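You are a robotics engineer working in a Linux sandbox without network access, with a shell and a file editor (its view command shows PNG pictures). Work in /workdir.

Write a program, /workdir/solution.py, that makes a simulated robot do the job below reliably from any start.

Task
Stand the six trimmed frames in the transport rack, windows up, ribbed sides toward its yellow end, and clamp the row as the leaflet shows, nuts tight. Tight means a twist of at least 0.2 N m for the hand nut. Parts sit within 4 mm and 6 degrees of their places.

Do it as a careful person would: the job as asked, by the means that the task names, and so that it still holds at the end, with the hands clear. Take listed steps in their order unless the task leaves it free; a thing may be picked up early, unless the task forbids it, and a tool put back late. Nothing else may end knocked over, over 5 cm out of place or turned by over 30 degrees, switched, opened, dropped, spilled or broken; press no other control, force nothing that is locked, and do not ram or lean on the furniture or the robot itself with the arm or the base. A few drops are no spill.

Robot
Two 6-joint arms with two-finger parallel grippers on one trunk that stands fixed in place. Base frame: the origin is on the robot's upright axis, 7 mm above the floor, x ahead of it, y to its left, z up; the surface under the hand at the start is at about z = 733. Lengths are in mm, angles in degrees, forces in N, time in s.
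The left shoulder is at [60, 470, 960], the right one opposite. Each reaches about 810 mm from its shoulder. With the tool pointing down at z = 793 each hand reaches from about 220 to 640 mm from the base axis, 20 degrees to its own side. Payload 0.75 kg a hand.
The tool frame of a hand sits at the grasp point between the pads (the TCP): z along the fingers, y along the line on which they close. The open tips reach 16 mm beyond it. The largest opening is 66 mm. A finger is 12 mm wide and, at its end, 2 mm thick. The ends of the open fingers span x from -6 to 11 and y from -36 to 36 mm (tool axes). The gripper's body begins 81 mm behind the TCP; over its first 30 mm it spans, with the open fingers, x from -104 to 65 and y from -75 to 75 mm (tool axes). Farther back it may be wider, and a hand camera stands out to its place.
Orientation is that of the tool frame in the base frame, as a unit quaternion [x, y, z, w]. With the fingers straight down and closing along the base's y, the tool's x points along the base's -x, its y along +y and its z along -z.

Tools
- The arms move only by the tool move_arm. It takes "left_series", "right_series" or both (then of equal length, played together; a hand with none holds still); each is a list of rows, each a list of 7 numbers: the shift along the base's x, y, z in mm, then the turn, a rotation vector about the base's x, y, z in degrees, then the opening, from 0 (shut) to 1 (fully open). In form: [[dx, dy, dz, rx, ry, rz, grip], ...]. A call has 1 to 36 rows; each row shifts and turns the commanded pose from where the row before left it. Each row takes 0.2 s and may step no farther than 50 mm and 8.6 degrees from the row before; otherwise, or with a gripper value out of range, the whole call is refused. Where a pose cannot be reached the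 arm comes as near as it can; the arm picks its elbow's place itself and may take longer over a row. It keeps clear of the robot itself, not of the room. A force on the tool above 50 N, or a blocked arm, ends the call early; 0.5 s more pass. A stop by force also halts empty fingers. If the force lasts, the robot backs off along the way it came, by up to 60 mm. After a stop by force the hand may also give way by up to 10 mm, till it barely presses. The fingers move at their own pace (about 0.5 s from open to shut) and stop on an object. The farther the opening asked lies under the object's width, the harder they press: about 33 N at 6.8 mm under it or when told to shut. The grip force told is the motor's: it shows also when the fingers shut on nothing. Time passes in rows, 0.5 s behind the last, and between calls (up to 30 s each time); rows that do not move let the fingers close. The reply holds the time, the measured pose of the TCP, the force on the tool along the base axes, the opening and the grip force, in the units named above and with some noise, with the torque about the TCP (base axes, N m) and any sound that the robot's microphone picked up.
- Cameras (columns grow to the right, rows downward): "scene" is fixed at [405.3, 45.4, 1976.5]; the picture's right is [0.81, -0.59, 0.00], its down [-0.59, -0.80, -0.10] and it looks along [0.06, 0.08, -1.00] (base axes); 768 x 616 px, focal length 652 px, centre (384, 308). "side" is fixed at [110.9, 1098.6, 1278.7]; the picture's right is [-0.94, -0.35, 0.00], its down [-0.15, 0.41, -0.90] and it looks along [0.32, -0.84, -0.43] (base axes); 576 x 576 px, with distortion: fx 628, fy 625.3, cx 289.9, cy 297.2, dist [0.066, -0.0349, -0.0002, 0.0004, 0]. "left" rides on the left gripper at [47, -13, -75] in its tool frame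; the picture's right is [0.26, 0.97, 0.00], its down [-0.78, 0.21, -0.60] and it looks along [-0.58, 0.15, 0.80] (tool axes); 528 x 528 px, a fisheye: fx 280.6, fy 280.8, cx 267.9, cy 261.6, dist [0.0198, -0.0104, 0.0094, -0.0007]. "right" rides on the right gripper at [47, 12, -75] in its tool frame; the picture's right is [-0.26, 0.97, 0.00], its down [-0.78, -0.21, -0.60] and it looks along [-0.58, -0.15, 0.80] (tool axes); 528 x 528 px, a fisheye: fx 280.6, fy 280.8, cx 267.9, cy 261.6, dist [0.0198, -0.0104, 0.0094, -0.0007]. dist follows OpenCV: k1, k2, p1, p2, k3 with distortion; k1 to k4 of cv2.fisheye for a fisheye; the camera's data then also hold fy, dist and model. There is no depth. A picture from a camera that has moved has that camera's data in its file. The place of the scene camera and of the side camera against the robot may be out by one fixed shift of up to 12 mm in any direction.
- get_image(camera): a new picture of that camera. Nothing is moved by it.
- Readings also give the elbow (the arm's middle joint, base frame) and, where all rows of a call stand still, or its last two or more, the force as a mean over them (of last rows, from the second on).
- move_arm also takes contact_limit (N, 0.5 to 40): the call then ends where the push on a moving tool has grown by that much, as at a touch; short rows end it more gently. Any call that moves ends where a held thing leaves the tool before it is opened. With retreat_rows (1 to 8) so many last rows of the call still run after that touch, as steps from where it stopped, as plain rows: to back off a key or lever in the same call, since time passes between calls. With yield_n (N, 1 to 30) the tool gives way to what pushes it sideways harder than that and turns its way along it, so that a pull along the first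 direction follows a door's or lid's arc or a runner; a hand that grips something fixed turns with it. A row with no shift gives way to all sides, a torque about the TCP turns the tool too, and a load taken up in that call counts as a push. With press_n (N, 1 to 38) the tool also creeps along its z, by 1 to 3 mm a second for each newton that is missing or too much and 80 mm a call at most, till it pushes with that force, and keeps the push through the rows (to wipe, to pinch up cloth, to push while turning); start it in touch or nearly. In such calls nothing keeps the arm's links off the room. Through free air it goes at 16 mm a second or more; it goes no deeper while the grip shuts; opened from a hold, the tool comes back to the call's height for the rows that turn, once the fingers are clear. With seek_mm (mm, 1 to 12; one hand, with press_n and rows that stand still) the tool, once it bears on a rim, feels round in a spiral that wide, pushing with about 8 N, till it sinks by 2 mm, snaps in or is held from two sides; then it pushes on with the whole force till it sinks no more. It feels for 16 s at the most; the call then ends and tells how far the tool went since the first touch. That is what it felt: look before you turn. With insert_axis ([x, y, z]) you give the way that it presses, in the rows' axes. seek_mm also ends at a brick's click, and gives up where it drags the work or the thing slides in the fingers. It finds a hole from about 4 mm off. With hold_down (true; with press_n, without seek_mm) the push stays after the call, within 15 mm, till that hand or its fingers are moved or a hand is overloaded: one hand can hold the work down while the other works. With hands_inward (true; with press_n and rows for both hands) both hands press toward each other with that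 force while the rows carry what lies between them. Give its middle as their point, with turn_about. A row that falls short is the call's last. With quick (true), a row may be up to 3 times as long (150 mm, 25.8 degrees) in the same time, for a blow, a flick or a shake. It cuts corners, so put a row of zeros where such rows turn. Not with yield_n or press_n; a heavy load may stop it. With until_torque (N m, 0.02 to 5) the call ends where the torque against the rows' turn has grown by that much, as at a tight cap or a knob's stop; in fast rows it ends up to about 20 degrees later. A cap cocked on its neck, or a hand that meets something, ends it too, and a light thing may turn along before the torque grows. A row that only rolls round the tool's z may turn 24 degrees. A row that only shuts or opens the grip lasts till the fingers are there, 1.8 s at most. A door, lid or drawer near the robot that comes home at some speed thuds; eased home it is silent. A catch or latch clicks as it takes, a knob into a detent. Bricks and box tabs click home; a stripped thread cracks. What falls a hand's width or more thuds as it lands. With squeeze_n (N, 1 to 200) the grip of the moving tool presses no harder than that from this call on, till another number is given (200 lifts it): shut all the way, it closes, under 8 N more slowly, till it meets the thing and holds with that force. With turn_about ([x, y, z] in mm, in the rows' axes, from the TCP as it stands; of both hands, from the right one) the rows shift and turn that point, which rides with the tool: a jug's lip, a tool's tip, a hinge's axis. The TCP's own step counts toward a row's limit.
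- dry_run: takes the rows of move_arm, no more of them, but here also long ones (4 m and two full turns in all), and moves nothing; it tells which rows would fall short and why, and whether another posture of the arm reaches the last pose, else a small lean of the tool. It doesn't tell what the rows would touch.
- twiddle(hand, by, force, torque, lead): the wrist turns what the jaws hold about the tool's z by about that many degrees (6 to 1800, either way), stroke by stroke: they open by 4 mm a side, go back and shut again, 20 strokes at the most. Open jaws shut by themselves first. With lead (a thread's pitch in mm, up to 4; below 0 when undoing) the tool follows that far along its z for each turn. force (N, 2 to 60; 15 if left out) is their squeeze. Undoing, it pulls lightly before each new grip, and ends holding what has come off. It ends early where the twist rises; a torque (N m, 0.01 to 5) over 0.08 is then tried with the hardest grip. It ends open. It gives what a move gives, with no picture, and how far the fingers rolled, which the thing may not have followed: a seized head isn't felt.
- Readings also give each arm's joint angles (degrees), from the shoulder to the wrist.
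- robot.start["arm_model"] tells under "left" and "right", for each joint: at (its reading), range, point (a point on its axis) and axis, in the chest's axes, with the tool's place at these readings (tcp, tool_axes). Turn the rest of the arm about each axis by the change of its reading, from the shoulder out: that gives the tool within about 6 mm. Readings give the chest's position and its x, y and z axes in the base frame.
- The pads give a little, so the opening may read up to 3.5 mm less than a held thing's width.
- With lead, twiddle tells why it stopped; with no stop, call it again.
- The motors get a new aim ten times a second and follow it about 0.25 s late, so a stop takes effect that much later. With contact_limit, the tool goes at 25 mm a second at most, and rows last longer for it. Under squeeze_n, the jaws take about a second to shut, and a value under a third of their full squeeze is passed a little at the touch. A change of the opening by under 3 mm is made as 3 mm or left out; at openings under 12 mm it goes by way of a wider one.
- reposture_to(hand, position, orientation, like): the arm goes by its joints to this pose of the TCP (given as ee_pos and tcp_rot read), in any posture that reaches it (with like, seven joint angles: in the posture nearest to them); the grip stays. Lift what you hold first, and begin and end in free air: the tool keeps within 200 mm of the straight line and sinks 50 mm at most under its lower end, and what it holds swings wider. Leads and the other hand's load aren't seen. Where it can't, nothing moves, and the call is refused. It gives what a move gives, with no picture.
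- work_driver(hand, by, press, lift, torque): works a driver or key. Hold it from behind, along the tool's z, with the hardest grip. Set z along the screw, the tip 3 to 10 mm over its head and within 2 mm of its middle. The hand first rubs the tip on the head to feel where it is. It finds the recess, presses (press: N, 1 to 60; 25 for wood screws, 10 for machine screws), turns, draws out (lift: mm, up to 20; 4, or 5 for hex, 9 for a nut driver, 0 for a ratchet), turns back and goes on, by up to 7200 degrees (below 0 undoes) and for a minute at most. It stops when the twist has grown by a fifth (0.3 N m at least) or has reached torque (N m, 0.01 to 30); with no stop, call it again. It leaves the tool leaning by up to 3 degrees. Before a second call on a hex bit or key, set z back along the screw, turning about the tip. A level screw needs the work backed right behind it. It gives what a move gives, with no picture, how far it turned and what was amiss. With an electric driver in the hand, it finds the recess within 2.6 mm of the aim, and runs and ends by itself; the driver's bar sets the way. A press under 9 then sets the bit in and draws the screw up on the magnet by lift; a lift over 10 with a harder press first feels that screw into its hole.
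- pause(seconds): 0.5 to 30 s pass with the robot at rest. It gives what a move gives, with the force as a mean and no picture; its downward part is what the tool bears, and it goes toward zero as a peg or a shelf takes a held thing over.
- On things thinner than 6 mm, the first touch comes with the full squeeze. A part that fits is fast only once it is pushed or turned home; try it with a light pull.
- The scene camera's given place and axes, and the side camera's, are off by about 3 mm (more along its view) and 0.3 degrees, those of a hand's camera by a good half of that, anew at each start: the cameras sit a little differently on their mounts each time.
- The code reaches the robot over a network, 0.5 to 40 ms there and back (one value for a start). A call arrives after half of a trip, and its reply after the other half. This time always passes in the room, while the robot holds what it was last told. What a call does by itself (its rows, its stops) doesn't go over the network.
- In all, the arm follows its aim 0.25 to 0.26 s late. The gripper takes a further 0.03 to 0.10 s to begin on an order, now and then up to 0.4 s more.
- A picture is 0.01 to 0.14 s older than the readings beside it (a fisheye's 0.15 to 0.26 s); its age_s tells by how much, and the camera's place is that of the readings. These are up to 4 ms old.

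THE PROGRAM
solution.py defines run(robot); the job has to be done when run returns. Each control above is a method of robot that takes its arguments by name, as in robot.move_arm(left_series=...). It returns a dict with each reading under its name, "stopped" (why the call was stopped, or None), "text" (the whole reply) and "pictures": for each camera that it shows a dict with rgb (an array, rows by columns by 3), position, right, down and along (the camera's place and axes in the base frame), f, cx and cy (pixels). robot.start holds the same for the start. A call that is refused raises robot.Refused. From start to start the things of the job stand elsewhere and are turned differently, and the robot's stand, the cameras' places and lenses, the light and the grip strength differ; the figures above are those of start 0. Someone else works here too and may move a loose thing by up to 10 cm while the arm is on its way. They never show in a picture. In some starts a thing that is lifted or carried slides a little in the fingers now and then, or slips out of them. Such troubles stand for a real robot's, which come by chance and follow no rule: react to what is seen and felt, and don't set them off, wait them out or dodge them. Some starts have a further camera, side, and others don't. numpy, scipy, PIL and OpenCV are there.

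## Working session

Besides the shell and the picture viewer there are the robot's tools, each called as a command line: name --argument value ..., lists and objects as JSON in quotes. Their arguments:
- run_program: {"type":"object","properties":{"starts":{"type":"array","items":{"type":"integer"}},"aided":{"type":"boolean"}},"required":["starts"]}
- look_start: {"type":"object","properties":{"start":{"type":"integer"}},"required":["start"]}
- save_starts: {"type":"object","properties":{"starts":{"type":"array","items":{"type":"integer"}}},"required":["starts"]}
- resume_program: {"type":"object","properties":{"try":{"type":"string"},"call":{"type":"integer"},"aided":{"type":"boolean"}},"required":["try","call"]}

Start 0 reads:
time: 0.0
left_ee_pos: [394.2, 286.6, 1036.4]
left_tcp_rot: [0.0, 1.0, 0.003, -0.004]
left_ft_force: [-0.4, 1.2, -0.4]
left_ft_torque: [0.03, -0.02, -0.04]
left_opening: 66.0
left_finger_force: 0.0
left_joint angles: [28.8, 4.7, 0.0, 88.8, 0.0, 87.2, 28.8]
left_elbow: [133.0, 429.9, 1253.9]
right_ee_pos: [346.8, -70.3, 1027.2]
right_tcp_rot: [-0.001, 1.0, -0.006, -0.003]
right_ft_force: [0.3, 0.0, 0.2]
right_ft_torque: [-0.02, 0.04, 0.01]
right_opening: 66.0
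right_finger_force: 0.0
right_joint angles: [54.4, 28.8, 0.0, 55.0, 0.0, 97.1, 54.2]
right_elbow: [175.0, -310.1, 1193.8]
chest position: [-0.2, 0.0, 960.0]
chest axes: [[1.0, 0.0003, 0.0], [-0.0003, 1.0, 0.0], [0.0, 0.0, 1.0]]
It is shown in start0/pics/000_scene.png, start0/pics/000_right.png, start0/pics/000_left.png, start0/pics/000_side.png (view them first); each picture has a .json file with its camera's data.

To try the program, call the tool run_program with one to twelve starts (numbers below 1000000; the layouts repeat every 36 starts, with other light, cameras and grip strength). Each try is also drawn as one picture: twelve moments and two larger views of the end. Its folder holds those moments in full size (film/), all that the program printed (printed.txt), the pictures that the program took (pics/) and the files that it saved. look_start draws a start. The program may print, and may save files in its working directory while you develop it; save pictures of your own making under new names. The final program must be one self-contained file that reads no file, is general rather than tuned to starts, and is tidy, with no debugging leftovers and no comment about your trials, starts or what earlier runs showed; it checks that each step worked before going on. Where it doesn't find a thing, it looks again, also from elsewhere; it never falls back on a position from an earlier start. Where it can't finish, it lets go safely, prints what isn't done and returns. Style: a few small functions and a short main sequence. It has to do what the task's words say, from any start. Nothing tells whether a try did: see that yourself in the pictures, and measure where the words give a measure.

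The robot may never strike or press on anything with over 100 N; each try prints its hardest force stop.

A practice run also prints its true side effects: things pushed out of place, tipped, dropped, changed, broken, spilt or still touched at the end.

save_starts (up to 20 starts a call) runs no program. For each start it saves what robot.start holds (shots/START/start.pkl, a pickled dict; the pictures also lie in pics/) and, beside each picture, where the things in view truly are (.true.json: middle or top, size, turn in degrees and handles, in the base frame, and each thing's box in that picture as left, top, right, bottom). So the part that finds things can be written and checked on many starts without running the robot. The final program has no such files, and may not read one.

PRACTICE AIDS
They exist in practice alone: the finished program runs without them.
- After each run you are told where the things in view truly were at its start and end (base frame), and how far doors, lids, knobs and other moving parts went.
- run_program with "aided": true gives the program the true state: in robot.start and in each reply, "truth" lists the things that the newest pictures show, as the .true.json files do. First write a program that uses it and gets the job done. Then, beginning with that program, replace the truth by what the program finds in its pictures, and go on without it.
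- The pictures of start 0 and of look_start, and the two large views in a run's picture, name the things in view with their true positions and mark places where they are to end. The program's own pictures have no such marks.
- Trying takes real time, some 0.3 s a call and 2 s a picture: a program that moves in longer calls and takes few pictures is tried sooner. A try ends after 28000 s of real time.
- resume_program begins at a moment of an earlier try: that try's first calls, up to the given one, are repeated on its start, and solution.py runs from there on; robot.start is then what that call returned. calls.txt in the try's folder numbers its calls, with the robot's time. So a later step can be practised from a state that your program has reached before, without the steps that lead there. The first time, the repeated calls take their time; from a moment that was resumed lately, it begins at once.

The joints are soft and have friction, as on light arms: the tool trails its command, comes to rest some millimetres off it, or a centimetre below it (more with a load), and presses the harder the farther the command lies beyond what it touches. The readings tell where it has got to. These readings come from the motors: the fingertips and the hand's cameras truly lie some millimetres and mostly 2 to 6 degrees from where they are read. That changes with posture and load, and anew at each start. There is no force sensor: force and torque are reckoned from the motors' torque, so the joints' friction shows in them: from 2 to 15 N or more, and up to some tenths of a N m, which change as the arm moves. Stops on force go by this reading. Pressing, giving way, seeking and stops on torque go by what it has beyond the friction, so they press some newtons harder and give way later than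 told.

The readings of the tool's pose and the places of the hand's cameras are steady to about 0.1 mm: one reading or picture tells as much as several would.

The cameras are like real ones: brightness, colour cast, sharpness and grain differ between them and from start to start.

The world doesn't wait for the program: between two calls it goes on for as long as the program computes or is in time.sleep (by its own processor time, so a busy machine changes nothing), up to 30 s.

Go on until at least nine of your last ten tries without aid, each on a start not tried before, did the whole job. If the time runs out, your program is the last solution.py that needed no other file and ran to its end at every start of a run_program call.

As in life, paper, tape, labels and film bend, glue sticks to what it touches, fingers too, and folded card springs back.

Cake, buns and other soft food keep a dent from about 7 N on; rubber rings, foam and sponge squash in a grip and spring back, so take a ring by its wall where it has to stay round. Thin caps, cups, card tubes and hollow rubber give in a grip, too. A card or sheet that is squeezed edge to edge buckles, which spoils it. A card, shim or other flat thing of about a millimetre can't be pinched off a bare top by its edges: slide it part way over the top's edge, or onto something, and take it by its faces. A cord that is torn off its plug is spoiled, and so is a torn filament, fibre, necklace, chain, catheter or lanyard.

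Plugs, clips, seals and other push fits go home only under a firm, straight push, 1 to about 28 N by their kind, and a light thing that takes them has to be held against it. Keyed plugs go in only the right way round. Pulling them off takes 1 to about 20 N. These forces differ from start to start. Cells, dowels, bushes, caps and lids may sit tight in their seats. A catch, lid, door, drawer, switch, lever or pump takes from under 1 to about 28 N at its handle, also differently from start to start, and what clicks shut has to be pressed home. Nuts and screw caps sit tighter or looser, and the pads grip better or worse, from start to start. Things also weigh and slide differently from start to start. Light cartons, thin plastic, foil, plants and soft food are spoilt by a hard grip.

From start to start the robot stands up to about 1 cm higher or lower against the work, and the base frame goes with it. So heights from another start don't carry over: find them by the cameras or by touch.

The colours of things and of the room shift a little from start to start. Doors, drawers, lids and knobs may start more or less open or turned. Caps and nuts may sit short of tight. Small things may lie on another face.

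```bash
cd /workdir; ls -laR . | head -60; nproc; free -g; python3 -c "import cv2, numpy, scipy; print(cv2.__version__, numpy.__version__, scipy.__version__)"; python3 --version
```

```text
.:
total 16
drwxr-xr-x  4 agent agent 4096 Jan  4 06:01 .
drwxr-xr-x 22 root  root  4096 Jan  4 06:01 ..
drwxr-xr-x  2 agent agent 4096 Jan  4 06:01 pics
drwxr-xr-x  3 agent agent 4096 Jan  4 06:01 start0

./pics:
total 8
drwxr-xr-x 2 agent agent 4096 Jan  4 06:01 .
drwxr-xr-x 4 agent agent 4096 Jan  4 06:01 ..

./start0:
total 12
drwxr-xr-x 3 agent agent 4096 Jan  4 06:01 .
drwxr-xr-x 4 agent agent 4096 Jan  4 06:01 ..
drwxr-xr-x 2 agent agent 4096 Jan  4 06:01 pics

./start0/pics:
total 1968
drwxr-xr-x 2 agent agent   4096 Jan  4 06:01 .
drwxr-xr-x 3 agent agent   4096 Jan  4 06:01 ..
-rw-r--r-- 1 agent agent    269 Jan  1  1970 000_left.json
-rw-r--r-- 1 agent agent 374565 Jan  1  1970 000_left.png
-rw-r--r-- 1 agent agent    273 Jan  1  1970 000_right.json
-rw-r--r-- 1 agent agent 343908 Jan  1  1970 000_right.png
-rw-r--r-- 1 agent agent    195 Jan  1  1970 000_scene.json
-rw-r--r-- 1 agent agent 740712 Jan  1  1970 000_scene.png
-rw-r--r-- 1 agent agent    275 Jan  1  1970 000_side.json
-rw-r--r-- 1 agent agent 524692 Jan  1  1970 000_side.png
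2
               total        used        free      shared  buff/cache   available
Mem:               3           0           3           0           0           3
Swap:              0           0           0
4.12.0 2.3.5 1.16.1
Python 3.13.15
```

View /workdir/start0/pics/000_scene.png

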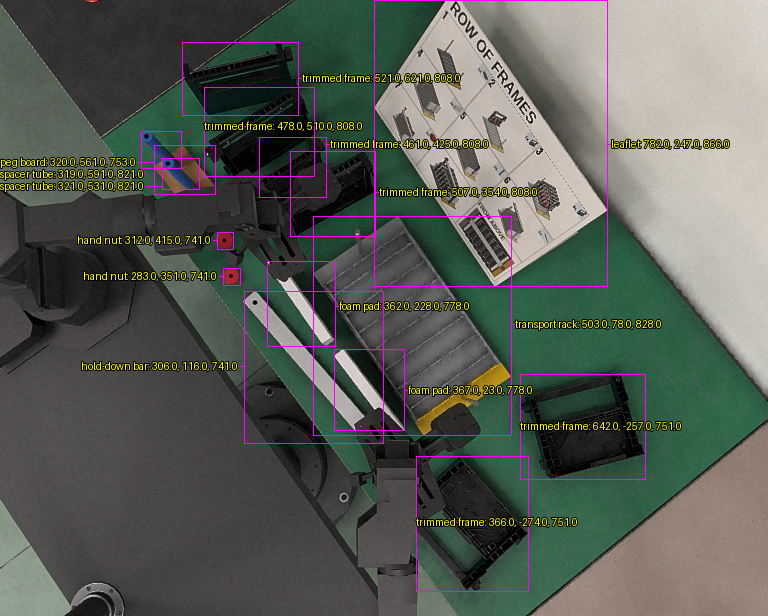

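View /workdir/start0/pics/000_right.png

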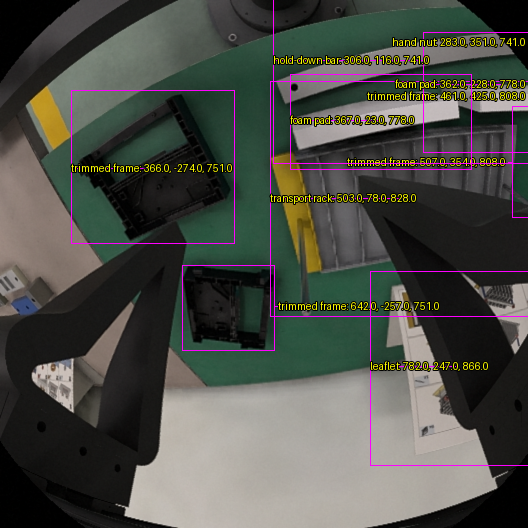

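View /workdir/start0/pics/000_left.png

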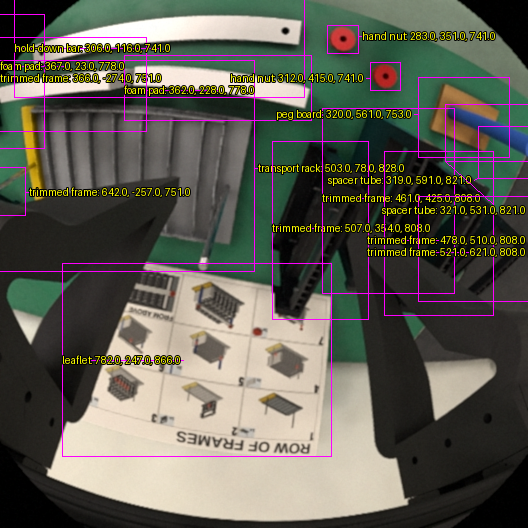

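View /workdir/start0/pics/000_side.png

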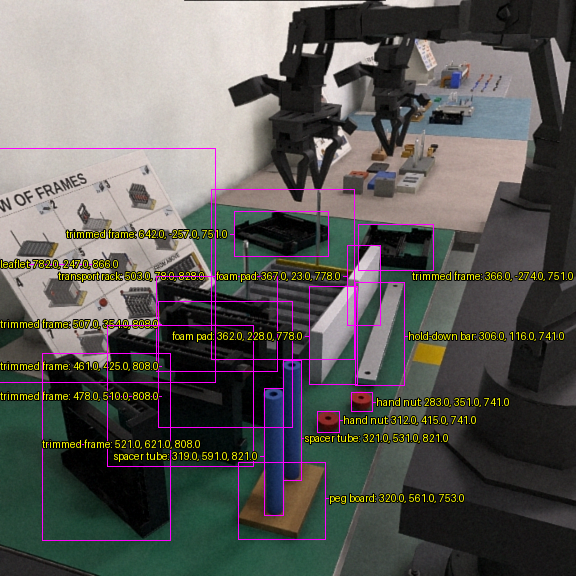

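save_starts --starts '[0,1,2,3,4,5,6,7,8,9,10,11,12,13,14,15,16,17,18,19]'

```text
shots/0: start.pkl, pics/000_scene.true.json, pics/000_right.true.json, pics/000_left.true.json, pics/000_side.true.json
shots/1: start.pkl, pics/000_scene.true.json, pics/000_right.true.json, pics/000_left.true.json, pics/000_side.true.json
shots/2: start.pkl, pics/000_scene.true.json, pics/000_right.true.json, pics/000_left.true.json, pics/000_side.true.json
shots/3: start.pkl, pics/000_scene.true.json, pics/000_right.true.json, pics/000_left.true.json, pics/000_side.true.json
shots/4: start.pkl, pics/000_scene.true.json, pics/000_right.true.json, pics/000_left.true.json, pics/000_side.true.json
shots/5: start.pkl, pics/000_scene.true.json, pics/000_right.true.json, pics/000_left.true.json, pics/000_side.true.json
shots/6: start.pkl, pics/000_scene.true.json, pics/000_right.true.json, pics/000_left.true.json, pics/000_side.true.json
shots/7: start.pkl, pics/000_scene.true.json, pics/000_right.true.json, pics/000_left.true.json, pics/000_side.true.json
shots/8: start.pkl, pics/000_scene.true.json, pics/000_right.true.json, pics/000_left.true.json, pics/000_side.true.json
shots/9: start.pkl, pics/000_scene.true.json, pics/000_right.true.json, pics/000_left.true.json, pics/000_side.true.json
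shots/10: start.pkl, pics/000_scene.true.json, pics/000_right.true.json, pics/000_left.true.json, pics/000_side.true.json
shots/11: start.pkl, pics/000_scene.true.json, pics/000_right.true.json, pics/000_left.true.json, pics/000_side.true.json
shots/12: start.pkl, pics/000_scene.true.json, pics/000_right.true.json, pics/000_left.true.json, pics/000_side.true.json
shots/13: start.pkl, pics/000_scene.true.json, pics/000_right.true.json, pics/000_left.true.json, pics/000_side.true.json
shots/14: start.pkl, pics/000_scene.true.json, pics/000_right.true.json, pics/000_left.true.json, pics/000_side.true.json
shots/15: start.pkl, pics/000_scene.true.json, pics/000_right.true.json, pics/000_left.true.json, pics/000_side.true.json
shots/16: start.pkl, pics/000_scene.true.json, pics/000_right.true.json, pics/000_left.true.json, pics/000_side.true.json
shots/17: start.pkl, pics/000_scene.true.json, pics/000_right.true.json, pics/000_left.true.json, pics/000_side.true.json
shots/18: start.pkl, pics/000_scene.true.json, pics/000_right.true.json, pics/000_left.true.json, pics/000_side.true.json
shots/19: start.pkl, pics/000_scene.true.json, pics/000_right.true.json, pics/000_left.true.json, pics/000_side.true.json
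```

```bash
cd /workdir; cat start0/pics/*.json; ls -R shots | head -40
```

```text
{"position": [348.5, 272.2, 1111.6], "right": [-0.2584, 0.966, 0.0077], "down": [0.78, 0.204, 0.5915], "along": [0.5698, 0.1589, -0.8062], "f": 280.6, "cx": 267.9, "cy": 261.6, "fy": 280.8, "dist": [0.0198, -0.0104, 0.0094, -0.0007], "model": "fisheye", "age_s": 0.223}{"position": [300.4, -56.6, 1102.2], "right": [0.2529, 0.9675, -0.0131], "down": [0.7811, -0.1961, 0.5929], "along": [0.571, -0.1601, -0.8052], "f": 280.6, "cx": 267.9, "cy": 261.6, "fy": 280.8, "dist": [0.0198, -0.0104, 0.0094, -0.0007], "model": "fisheye", "age_s": 0.25}{"position": [405.3, 45.4, 1976.5], "right": [0.8072, -0.5903, 0.0], "down": [-0.5874, -0.8032, -0.0992], "along": [0.0585, 0.0801, -0.9951], "f": 652.3, "cx": 384.0, "cy": 308.0, "age_s": 0.104}{"position": [110.9, 1098.6, 1278.7], "right": [-0.9353, -0.354, 0.0], "down": [-0.1537, 0.4061, -0.9008], "along": [0.3189, -0.8425, -0.4342], "f": 628.0, "cx": 289.9, "cy": 297.2, "fy": 625.3, "dist": [0.066, -0.0349, -0.0002, 0.0004, 0], "model": "radial", "age_s": 0.087}shots:
0
1
10
11
12
13
14
15
16
17
18
19
2
3
4
5
6
7
8
9

shots/0:
pics
start.pkl

shots/0/pics:
000_left.json
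000_left.png
000_left.true.json
000_right.json
000_right.png
000_right.true.json
000_scene.json
000_scene.png
000_scene.true.json
000_side.json
000_side.png
000_side.true.json
```

```bash
cd /workdir; cat shots/0/pics/000_scene.true.json; echo; python3 -c "
import pickle
s=pickle.load(open('shots/0/start.pkl','rb'))
for k,v in s.items():
    if k=='pictures':
        for c,p in v.items(): print(c,{a:(b if a!='rgb' else b.shape) for a,b in p.items()})
    else: print(k,':',v)
"
```

```text
{"time_s": 0.0, "things": [{"name": "transport rack", "centre": [503.0, 78.0, 828.0], "size": [370.0, 196.0, 190.0], "yaw": -92.0, "tilt": 0, "foot_top_z": [733.0, 923.0], "box": [313, 216, 511, 435]}, {"name": "trimmed frame", "centre": [507.0, 354.0, 808.0], "size": [190.0, 150.0, 36.0], "yaw": -6.0, "tilt": 90, "foot_top_z": [733.0, 883.0], "box": [290, 151, 375, 236]}, {"name": "trimmed frame", "centre": [461.0, 425.0, 808.0], "size": [190.0, 150.0, 36.0], "yaw": 177.0, "tilt": 90, "foot_top_z": [733.0, 883.0], "box": [259, 137, 326, 197]}, {"name": "trimmed frame", "centre": [478.0, 510.0, 808.0], "size": [190.0, 150.0, 36.0], "yaw": -3.0, "tilt": 90, "foot_top_z": [733.0, 883.0], "box": [204, 87, 314, 176]}, {"name": "trimmed frame", "centre": [521.0, 621.0, 808.0], "size": [190.0, 150.0, 36.0], "yaw": 157.0, "tilt": 90, "foot_top_z": [733.0, 883.0], "box": [182, 42, 298, 115]}, {"name": "trimmed frame", "centre": [366.0, -274.0, 751.0], "size": [190.0, 150.0, 36.0], "yaw": 96.0, "tilt": 0, "foot_top_z": [733.0, 769.0], "box": [416, 456, 528, 591]}, {"name": "trimmed frame", "centre": [642.0, -257.0, 751.0], "size": [190.0, 150.0, 36.0], "yaw": -22.0, "tilt": 0, "foot_top_z": [733.0, 769.0], "box": [520, 374, 645, 479]}, {"name": "foam pad", "centre": [362.0, 228.0, 778.0], "size":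 [20.0, 176.0, 90.0], "yaw": -1.0, "tilt": 0, "foot_top_z": [733.0, 823.0], "box": [267, 261, 335, 346]}, {"name": "spacer tube", "centre": [319.0, 591.0, 821.0], "size": [20.0, 20.0, 156.0], "yaw": -88.0, "tilt": 0, "foot_top_z": [743.0, 899.0], "box": [141, 131, 181, 168]}, {"name": "foam pad", "centre": [367.0, 23.0, 778.0], "size": [20.0, 176.0, 90.0], "yaw": 1.0, "tilt": 0, "foot_top_z": [733.0, 823.0], "box": [334, 349, 404, 430]}, {"name": "spacer tube", "centre": [321.0, 531.0, 821.0], "size": [20.0, 20.0, 156.0], "yaw": -88.0, "tilt": 0, "foot_top_z": [743.0, 899.0], "box": [162, 158, 199, 189]}, {"name": "hold-down bar", "centre": [306.0, 116.0, 741.0], "size": [370.0, 30.0, 16.0], "yaw": -85.0, "tilt": 0, "foot_top_z": [733.0, 749.0], "box": [244, 291, 383, 443]}, {"name": "hand nut", "centre": [283.0, 351.0, 741.0], "size": [30.0, 30.0, 16.0], "yaw": -136.0, "tilt": 0, "foot_top_z": [733.0, 749.0], "box": [223, 268, 240, 285]}, {"name": "hand nut", "centre": [312.0, 415.0, 741.0], "size": [30.0, 30.0, 16.0], "yaw": 14.0, "tilt": 0, "foot_top_z": [733.0, 749.0], "box": [217, 232, 233, 249]}, {"name": "peg board", "centre": [320.0, 561.0, 753.0], "size": [110.0, 70.0, 40.0], "yaw": -88.0, "tilt": 0, "foot_top_z": [733.0, 773.0], "box": [154, 145, 215, 194]}, {"name": "leaflet", "centre": [782.0, 247.0, 866.0], "size": [420.0, 193.0, 265.0], "yaw": -93.0, "tilt": 0, "foot_top_z": [733.0, 998.0], "box": [374, 0, 607, 286]}]}
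stopped : None
text : time: 0.0
left_ee_pos: [394.2, 286.6, 1036.4]
left_tcp_rot: [0.0, 1.0, 0.003, -0.004]
left_ft_force: [-0.4, 1.2, -0.4]
left_ft_torque: [0.03, -0.02, -0.04]
left_opening: 66.0
left_finger_force: 0.0
left_joint angles: [28.8, 4.7, 0.0, 88.8, 0.0, 87.2, 28.8]
left_elbow: [133.0, 429.9, 1253.9]
right_ee_pos: [346.8, -70.3, 1027.2]
right_tcp_rot: [-0.001, 1.0, -0.006, -0.003]
right_ft_force: [0.3, 0.0, 0.2]
right_ft_torque: [-0.02, 0.04, 0.01]
right_opening: 66.0
right_finger_force: 0.0
right_joint angles: [54.4, 28.8, 0.0, 55.0, 0.0, 97.1, 54.2]
right_elbow: [175.0, -310.1, 1193.8]
chest position: [-0.2, 0.0, 960.0]
chest axes: [[1.0, 0.0003, 0.0], [-0.0003, 1.0, 0.0], [0.0, 0.0, 1.0]]
time : 0.0
left_ee_pos : [394.2, 286.6, 1036.4]
left_tcp_rot : [0.0, 1.0, 0.003, -0.004]
left_ft_force : [-0.4, 1.2, -0.4]
left_ft_torque : [0.03, -0.02, -0.04]
left_opening : 66.0
left_finger_force : 0.0
left_joint angles : [28.8, 4.7, 0.0, 88.8, 0.0, 87.2, 28.8]
left_elbow : [133.0, 429.9, 1253.9]
right_ee_pos : [346.8, -70.3, 1027.2]
right_tcp_rot : [-0.001, 1.0, -0.006, -0.003]
right_ft_force : [0.3, 0.0, 0.2]
right_ft_torque : [-0.02, 0.04, 0.01]
right_opening : 66.0
right_finger_force : 0.0
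right_joint angles : [54.4, 28.8, 0.0, 55.0, 0.0, 97.1, 54.2]
right_elbow : [175.0, -310.1, 1193.8]
chest position : [-0.2, 0.0, 960.0]
chest axes : [[1.0, 0.0003, 0.0], [-0.0003, 1.0, 0.0], [0.0, 0.0, 1.0]]
scene {'position': array([ 405.3,   45.4, 1976.5]), 'right': array([ 0.8072, -0.5903,  0.    ]), 'down': array([-0.5874, -0.8032, -0.0992]), 'along': array([ 0.0585,  0.0801, -0.9951]), 'f': 652.3, 'cx': 384.0, 'cy': 308.0, 'age_s': 0.104, 'rgb': (616, 768, 3)}
right {'position': array([ 300.4,  -56.6, 1102.2]), 'right': array([ 0.2529,  0.9675, -0.0131]), 'down': array([ 0.7811, -0.1961,  0.5929]), 'along': array([ 0.571 , -0.1601, -0.8052]), 'f': 280.6, 'cx': 267.9, 'cy': 261.6, 'fy': 280.8, 'dist': array([ 0.0198, -0.0104,  0.0094, -0.0007]), 'model': 'fisheye', 'age_s': 0.25, 'rgb': (528, 528, 3)}
left {'position': array([ 348.5,  272.2, 1111.6]), 'right': array([-0.2584,  0.966 ,  0.0077]), 'down': array([0.78  , 0.204 , 0.5915]), 'along': array([ 0.5698,  0.1589, -0.8062]), 'f': 280.6, 'cx': 267.9, 'cy': 261.6, 'fy': 280.8, 'dist': array([ 0.0198, -0.0104,  0.0094, -0.0007]), 'model': 'fisheye', 'age_s': 0.223, 'rgb': (528, 528, 3)}
side {'position': array([ 110.9, 1098.6, 1278.7]), 'right': array([-0.9353, -0.354 ,  0.    ]), 'down': array([-0.1537,  0.4061, -0.9008]), 'along': array([ 0.3189, -0.8425, -0.4342]), 'f': 628.0, 'cx': 289.9, 'cy': 297.2, 'fy': 625.3, 'dist': array([ 0.066 , -0.0349, -0.0002,  0.0004,  0.    ]), 'model': 'radial', 'age_s': 0.087, 'rgb': (576, 576, 3)}
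arm_model : {'left': {'at': [28.8, 4.67, 0.0, 88.77, -0.03, 87.15, 28.78], 'range': [[-175.0, 175.0], [-104.0, 70.0], [0.0, 0.0], [2.0, 178.0], [-175.0, 175.0], [-105.0, 126.0], [-175.0, 175.0]], 'point': [[60.0, 470.0, -48.0], [60.0, 470.0, 0.0], [60.0, 470.0, 0.0], [133.4, 429.6, 294.2], [308.4, 333.5, 282.1], [395.8, 285.4, 276.1], [394.9, 286.0, 171.4]], 'axis': [[0.0, 0.0, -1.0], [0.4817, 0.8763, 0.0], [0.0, 0.0, 0.0], [0.4817, 0.8763, 0.0], [-0.8748, 0.4808, 0.06], [0.4817, 0.8763, 0.0005], [0.0089, -0.0054, 0.9999]], 'slides': [False, False, False, False, False, False, False], 'tcp': [394.2, 286.5, 76.4], 'tool_axes': [[-1.0, -0.0006, 0.0081], [-0.0005, 1.0, 0.0054], [-0.0081, 0.0054, -1.0]]}, 'right': {'at': [54.35, 28.75, 0.0, 55.02, 0.01, 97.05, 54.24], 'range': [[-175.0, 175.0], [-104.0, 70.0], [0.0, 0.0], [2.0, 178.0], [-175.0, 175.0], [-105.0, 126.0], [-175.0, 175.0]], 'point': [[60.0, -470.0, -48.1], [60.0, -470.0, 0.0], [60.0, -470.0, 0.0], [174.5, -310.3, 234.4], [290.4, -148.7, 256.1], [348.3, -68.0, 266.9], [347.4, -69.2, 162.2]], 'axis': [[0.0, 0.0, 1.0], [-0.8126, 0.5828, 0.0], [0.0, 0.0, 0.0], [-0.8126, 0.5828, 0.0], [0.5794, 0.8078, 0.1084], [-0.8126, 0.5828, 0.0002], [-0.0086, -0.0116, -0.9999]], 'slides': [False, False, False, False, False, False, False], 'tcp': [346.7, -70.3, 67.2], 'tool_axes': [[-1.0, -0.0011, 0.0078], [-0.0012, 0.9999, -0.0116], [-0.0078, -0.0116, -0.9999]]}}
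```

save_starts --starts '[20,21,22,23,24,25,26,27,28,29,30,31,32,33,34,35]'

```text
shots/20: start.pkl, pics/000_scene.true.json, pics/000_right.true.json, pics/000_left.true.json, pics/000_side.true.json
shots/21: start.pkl, pics/000_scene.true.json, pics/000_right.true.json, pics/000_left.true.json, pics/000_side.true.json
shots/22: start.pkl, pics/000_scene.true.json, pics/000_right.true.json, pics/000_left.true.json, pics/000_side.true.json
shots/23: start.pkl, pics/000_scene.true.json, pics/000_right.true.json, pics/000_left.true.json, pics/000_side.true.json
shots/24: start.pkl, pics/000_scene.true.json, pics/000_right.true.json, pics/000_left.true.json, pics/000_side.true.json
shots/25: start.pkl, pics/000_scene.true.json, pics/000_right.true.json, pics/000_left.true.json, pics/000_side.true.json
shots/26: start.pkl, pics/000_scene.true.json, pics/000_right.true.json, pics/000_left.true.json, pics/000_side.true.json
shots/27: start.pkl, pics/000_scene.true.json, pics/000_right.true.json, pics/000_left.true.json, pics/000_side.true.json
shots/28: start.pkl, pics/000_scene.true.json, pics/000_right.true.json, pics/000_left.true.json, pics/000_side.true.json
shots/29: start.pkl, pics/000_scene.true.json, pics/000_right.true.json, pics/000_left.true.json, pics/000_side.true.json
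shots/30: start.pkl, pics/000_scene.true.json, pics/000_right.true.json, pics/000_left.true.json, pics/000_side.true.json
shots/31: start.pkl, pics/000_scene.true.json, pics/000_right.true.json, pics/000_left.true.json, pics/000_side.true.json
shots/32: start.pkl, pics/000_scene.true.json, pics/000_right.true.json, pics/000_left.true.json, pics/000_side.true.json
shots/33: start.pkl, pics/000_scene.true.json, pics/000_right.true.json, pics/000_left.true.json, pics/000_side.true.json
shots/34: start.pkl, pics/000_scene.true.json, pics/000_right.true.json, pics/000_left.true.json, pics/000_side.true.json
shots/35: start.pkl, pics/000_scene.true.json, pics/000_right.true.json, pics/000_left.true.json, pics/000_side.true.json
```

View /workdir/shots/0/pics/000_scene.png

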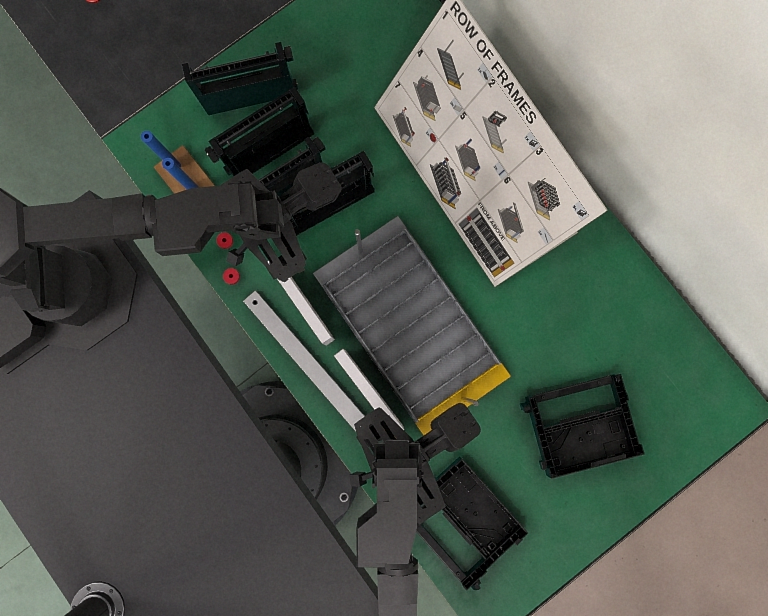

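```bash
cd /workdir; mkdir -p dev; cat > dev/summ.py <<'E'
import pickle, json, glob, numpy as np, cv2
for s in range(36):
    S=pickle.load(open(f'shots/{s}/start.pkl','rb'))
    T={}
    for f in glob.glob(f'shots/{s}/pics/*.true.json'):
        for t in json.load(open(f))['things']:
            T[(t['name'],tuple(t['centre']))]=t
    print('==',s,list(S['pictures']),S['left_ee_pos'],S['right_ee_pos'],'scene',S['pictures']['scene']['position'],S['pictures']['scene']['f'], S['pictures']['scene']['rgb'].shape, 'side',S['pictures'].get('side',{}).get('position'))
    d={}
    for (n,c),t in T.items(): d.setdefault(n,[]).append(t)
    for n in sorted(d):
        print('  ',n,d[n][0]['size'] if s==0 or n in('transport rack','leaflet') else '',' '.join('(%d,%d,%d y%d t%d)'%(*t['centre'],t['yaw'],t['tilt']) for t in d[n]))
E
python3 dev/summ.py > dev/summ.txt; head -110 dev/summ.txt
```

```text
== 0 ['scene', 'right', 'left', 'side'] [394.2, 286.6, 1036.4] [346.8, -70.3, 1027.2] scene [ 405.3   45.4 1976.5] 652.3 (616, 768, 3) side [ 110.9 1098.6 1278.7]
   foam pad [20.0, 176.0, 90.0] (362,228,778 y-1 t0) (367,23,778 y1 t0)
   hand nut [30.0, 30.0, 16.0] (283,351,741 y-136 t0) (312,415,741 y14 t0)
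   hold-down bar [370.0, 30.0, 16.0] (306,116,741 y-85 t0)
   leaflet [420.0, 193.0, 265.0] (782,247,866 y-93 t0)
   peg board [110.0, 70.0, 40.0] (320,561,753 y-88 t0)
   spacer tube [20.0, 20.0, 156.0] (319,591,821 y-88 t0) (321,531,821 y-88 t0)
   transport rack [370.0, 196.0, 190.0] (503,78,828 y-92 t0)
   trimmed frame [190.0, 150.0, 36.0] (507,354,808 y-6 t90) (461,425,808 y177 t90) (478,510,808 y-3 t90) (521,621,808 y157 t90) (366,-274,751 y96 t0) (642,-257,751 y-22 t0)
== 1 ['scene', 'right', 'left', 'side'] [372.8, 190.1, 1001.5] [277.6, -82.5, 1067.5] scene [ 168.7   49.2 1924.7] 699.6 (616, 768, 3) side [  14.9 1268.7 1365.6]
   foam pad  (280,139,782 y12 t0) (338,-49,782 y-4 t0)
   hand nut  (218,254,745 y105 t0) (342,239,745 y112 t0)
   hold-down bar  (244,37,745 y-83 t0)
   leaflet [420.0, 193.0, 265.0] (750,84,870 y-83 t0)
   peg board  (245,419,757 y-59 t0)
   spacer tube  (230,444,826 y-59 t0) (261,393,826 y-59 t0)
   transport rack [370.0, 196.0, 190.0] (516,12,832 y-74 t0)
   trimmed frame  (480,289,812 y4 t90) (438,353,812 y-168 t90) (414,426,812 y12 t90) (428,511,812 y-174 t90) (405,-390,755 y99 t0) (677,-321,755 y-160 t0)
== 2 ['scene', 'right', 'left', 'side'] [378.7, 178.2, 996.2] [390.8, -148.3, 964.0] scene [ 659.1   77.8 1950.2] 610.9 (616, 768, 3) side [ 138.   961.8 1086.9]
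   foam pad  (414,172,793 y-5 t0) (426,-113,793 y-4 t0)
   hand nut  (348,264,756 y-101 t0) (452,455,756 y-87 t0)
   hold-down bar  (338,-8,756 y-97 t0)
   peg board  (368,377,768 y-89 t0)
   spacer tube  (368,407,837 y-89 t0) (369,347,837 y-89 t0)
   transport rack [370.0, 196.0, 190.0] (578,-31,843 y-91 t0)
   trimmed frame  (556,228,823 y-9 t90) (574,309,823 y178 t90) (557,376,823 y-5 t90) (655,468,823 y-176 t90) (426,-354,766 y-84 t0) (654,-419,766 y-168 t0)
== 3 ['scene', 'right', 'left', 'side'] [381.1, 172.8, 988.6] [359.1, -213.3, 1052.8] scene [ 216.3 -107.2 1945.7] 661.8 (616, 768, 3) side [ 294.1  955.3 1261.6]
   foam pad  (356,55,776 y5 t0) (353,-178,776 y-1 t0)
   hand nut  (296,191,739 y105 t0) (659,185,739 y-116 t0)
   hold-down bar  (293,-36,739 y-93 t0)
   peg board  (307,325,751 y-82 t0)
   spacer tube  (303,354,819 y-82 t0) (311,295,819 y-82 t0)
   transport rack [370.0, 196.0, 190.0] (537,-63,826 y104 t0)
   trimmed frame  (501,191,806 y-2 t90) (538,262,806 y-178 t90) (542,329,806 y-3 t90) (469,426,806 y-171 t90) (327,-406,749 y-83 t0) (657,-432,749 y152 t0)
== 4 ['scene', 'right', 'left', 'side'] [326.4, 718.9, 1052.5] [275.8, -90.1, 1073.5] scene [ 200.5   74.4 1983.3] 765.5 (616, 768, 3) side [-207.7 1779.9 1243.7]
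   foam pad  (426,110,781 y-14 t0) (373,-117,781 y-12 t0)
   hand nut  (376,222,744 y170 t0) (647,472,744 y-150 t0)
   hold-down bar  (335,-16,744 y-101 t0)
   red knob  (607,814,746 y-102 t0)
   spacer tube  (450,360,824 y-107 t0) (432,303,824 y-107 t0)
   transport rack [370.0, 196.0, 190.0] (532,-22,831 y-103 t0)
   trimmed frame  (584,194,811 y-11 t90) (644,259,811 y165 t90) (616,337,811 y-13 t90) (639,391,811 y167 t90) (313,-322,754 y-96 t0) (530,-388,754 y-64 t0)
== 5 ['scene', 'right', 'left', 'side'] [327.1, 137.8, 1036.9] [274.3, -95.0, 1068.8] scene [ 228.4  366.2 1881.3] 554.2 (616, 768, 3) side [  -42.9 -1292.4  1125.8]
   foam pad  (370,109,790 y-2 t0) (352,-93,790 y-10 t0)
   hand nut  (346,449,753 y49 t0) (445,521,753 y-84 t0)
   hold-down bar  (290,-24,753 y-95 t0)
   peg board  (355,285,765 y-97 t0)
   spacer tube  (359,315,833 y-97 t0) (351,255,833 y-97 t0)
   transport rack [370.0, 196.0, 190.0] (512,-42,840 y-90 t0)
   trimmed frame  (566,200,820 y8 t90) (541,278,820 y177 t90) (528,356,820 y-2 t90) (533,421,820 y176 t90) (321,-434,763 y-96 t0) (596,-381,763 y-140 t0)
== 6 ['scene', 'right', 'left', 'side'] [308.7, 173.2, 1084.9] [350.1, -51.9, 997.7] scene [ 509.3 -185.2 2316.9] 684.4 (616, 768, 3) side [ 261.  1074.7 1251.8]
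   foam pad  (424,148,793 y-11 t0) (398,-76,793 y0 t0)
   hand nut  (426,453,756 y133 t0) (503,585,756 y-81 t0)
   hold-down bar  (346,-7,756 y-93 t0)
   peg board  (409,352,768 y-85 t0)
   spacer tube  (406,382,836 y-85 t0) (411,322,836 y-85 t0)
   transport rack [370.0, 196.0, 190.0] (573,42,843 y-97 t0)
   trimmed frame  (578,286,823 y-2 t90) (574,346,823 y175 t90) (578,415,823 y-4 t90) (612,478,823 y180 t90) (415,-326,766 y83 t0) (690,-316,766 y-72 t0)
== 7 ['scene', 'right', 'left', 'side'] [314.9, 729.8, 1032.9] [334.4, -117.1, 1009.3] scene [ 195.6  120.7 1979.4] 777.3 (616, 768, 3) side [ -60.6 1027.5 1178.6]
   foam pad  (401,101,781 y-3 t0) (409,-116,781 y-15 t0)
   hand nut  (464,356,744 y158 t0) (348,224,744 y120 t0)
   hold-down bar  (322,-20,744 y77 t0)
   red knob  (524,825,746 y-97 t0)
   spacer tube  (394,369,824 y-98 t0) (385,310,824 y-98 t0)
   transport rack [370.0, 196.0, 190.0] (570,-23,831 y-99 t0)
   trimmed frame  (558,209,811 y-11 t90) (613,275,811 y170 t90) (664,332,811 y-6 t90) (644,412,811 y161 t90) (326,-382,754 y91 t0) (575,-379,754 y11 t0)
   white cog  (634,817,746 y-97 t180)
== 8 ['scene', 'right', 'left', 'side'] [315.8, 726.9, 992.7] [378.1, -178.0, 1002.8] scene [ 323.4 -206.1 1935.1] 663.5 (616, 768, 3) side [  69.  -843.1 1166.4]
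   foam pad  (460,102,776 y0 t0) (460,-108,776 y0 t0)
   hand nut  (417,253,739 y-46 t0) (433,491,739 y-40 t0)
   hold-down bar  (397,-49,739 y-96 t0)
   red knob  (499,851,741 y-90 t0)
   spacer tube  (445,381,820 y-89 t0) (446,321,820 y-89 t0)
   transport rack [370.0, 196.0, 190.0] (585,-24,826 y-90 t0)
   trimmed frame  (620,214,806 y-8 t90) (630,298,806 y179 t90) (620,377,806 y-1 t90) (645,464,806 y-179 t90) (454,-392,749 y82 t0) (666,-350,749 y83 t0)
   white cog  (609,856,741 y-90 t0)
== 9 ['scene', 'right', 'left', 'side'] [299.5, 189.7, 1089.8] [284.2, -57.7, 1057.3] scene [ 542.    79.5 1958. ] 651.2 (616, 768, 3) side [  248.5 -1226.2  1372.3]
   foam pad  (304,118,790 y14 t0) (362,-74,790 y6 t0)
   hand nut  (222,283,753 y9 t0) (330,343,753 y-173 t0)
   hold-down bar  (271,16,753 y-80 t0)
   peg board  (229,432,765 y-92 t0)
   spacer tube  (230,462,833 y-92 t0) (228,402,833 y-92 t0)
   transport rack [370.0, 196.0, 190.0] (487,42,840 y-81 t0)
   trimmed frame  (422,261,820 y12 t90) (493,387,820 y-169 t90) (406,431,820 y11 t90) (468,539,820 y-148 t90) (401,-287,763 y-76 t0) (683,-267,763 y179 t0)
== 10 ['scene', 'right', 'left', 'side'] [334.7, 115.5, 1000.0] [376.1, -182.9, 990.6] scene [-114.2  -61.4 2198.6] 846.2 (616, 768, 3) side [  265.  -1330.7  1263.1]
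   foam pad  (327,52,787 y6 t0) (357,-144,787 y7 t0)
   hand nut  (251,218,750 y94 t0) (329,208,750 y-26 t0)
   hold-down bar  (284,-4,750 y-84 t0)
   leaflet [420.0, 193.0, 265.0] (737,146,874 y-74 t0)
   peg board  (264,380,762 y-71 t0)
   spacer tube  (254,409,830 y-71 t0) (273,352,830 y-71 t0)
   transport rack [370.0, 196.0, 190.0] (477,-32,837 y-83 t0)
   trimmed frame  (463,213,817 y20 t90) (462,293,817 y-176 t90) (435,353,817 y6 t90) (496,459,817 y-153 t90) (411,-385,760 y-94 t0) (709,-319,760 y159 t0)
== 11 ['scene', 'right', 'left', 'side'] [349.1, 58.5, 983.8] [362.9, -256.1, 1073.8] scene [ 136.  -379.  2221.3] 846.2 (616, 768, 3) side [ 107.7  792.8 1249. ]
   foam pad  (407,-68,794 y23 t0) (448,-307,794 y20 t0)
   hand nut  (299,60,757 y-155 t0) (276,325,757 y108 t0)
   hold-down bar  (329,-199,757 y-74 t0)
   leaflet [420.0, 193.0, 265.0] (774,49,882 y-79 t0)
   peg board  (257,197,769 y-60 t0)
   spacer tube  (242,223,838 y-60 t0) (272,171,838 y-60 t0)
   transport rack [370.0, 196.0, 190.0] (568,-122,844 y-76 t0)
   trimmed frame  (459,90,824 y14 t90) (470,169,824 y-162 t90) (477,245,824 y14 t90) (420,350,824 y171 t90) (524,-511,767 y12 t0) (747,-400,767 y-76 t0)
== 12 ['scene', 'right', 'left', 'side'] [272.7, 765.0, 1020.6] [284.1, -57.5, 1067.4] scene [ 193.4  210.3 1980.9] 745.7 (616, 768, 3) side [-170.1  988.4 1233.9]
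   foam pad  (423,179,782 y3 t0) (409,-34,782 y-13 t0)
   hand nut  (432,580,745 y68 t0) (453,317,745 y55 t0)
   hold-down bar  (327,81,745 y-92 t0)
   peg board  (416,469,757 y-83 t0)
   red knob  (543,889,747 y-97 t0)
   spacer tube  (412,498,826 y-83 t0) (419,439,826 y-83 t0)
   transport rack [370.0, 196.0, 190.0] (555,1,832 y-97 t0)Traceback (most recent call last):
  File "/workdir/dev/summ.py", line 12, in <module>
    print('  ',n,d[n][0]['size'] if s==0 or n in('transport rack','leaflet') else '',' '.join('(%d,%d,%d y%d t%d)'%(*t['centre'],t['yaw'],t['tilt']) for t in d[n]))
                                                                                     ~~~~~~~~^^^^^^^^^^^^^^^^^^^^^^^^^^^^^^^^^^^^^^^^^^^^^^^^^^^^^^^^^^^^^^^^^^^^^^
  File "/workdir/dev/summ.py", line 12, in <genexpr>
    print('  ',n,d[n][0]['size'] if s==0 or n in('transport rack','leaflet') else '',' '.join('(%d,%d,%d y%d t%d)'%(*t['centre'],t['yaw'],t['tilt']) for t in d[n]))
                                                                                                                                 ~^^^^^^^
KeyError: 'yaw'
```

```bash
cd /workdir; python3 -c "
import cv2,numpy as np
ims=[cv2.imread(f'shots/{s}/pics/000_scene.png') for s in range(1,13)]
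ims=[cv2.resize(i,(512,410),interpolation=cv2.INTER_AREA) for i in ims]
cv2.imwrite('dev/m.png',np.vstack([np.hstack(ims[i:i+3]) for i in range(0,12,3)]))
"
```

```text
(no output)
```

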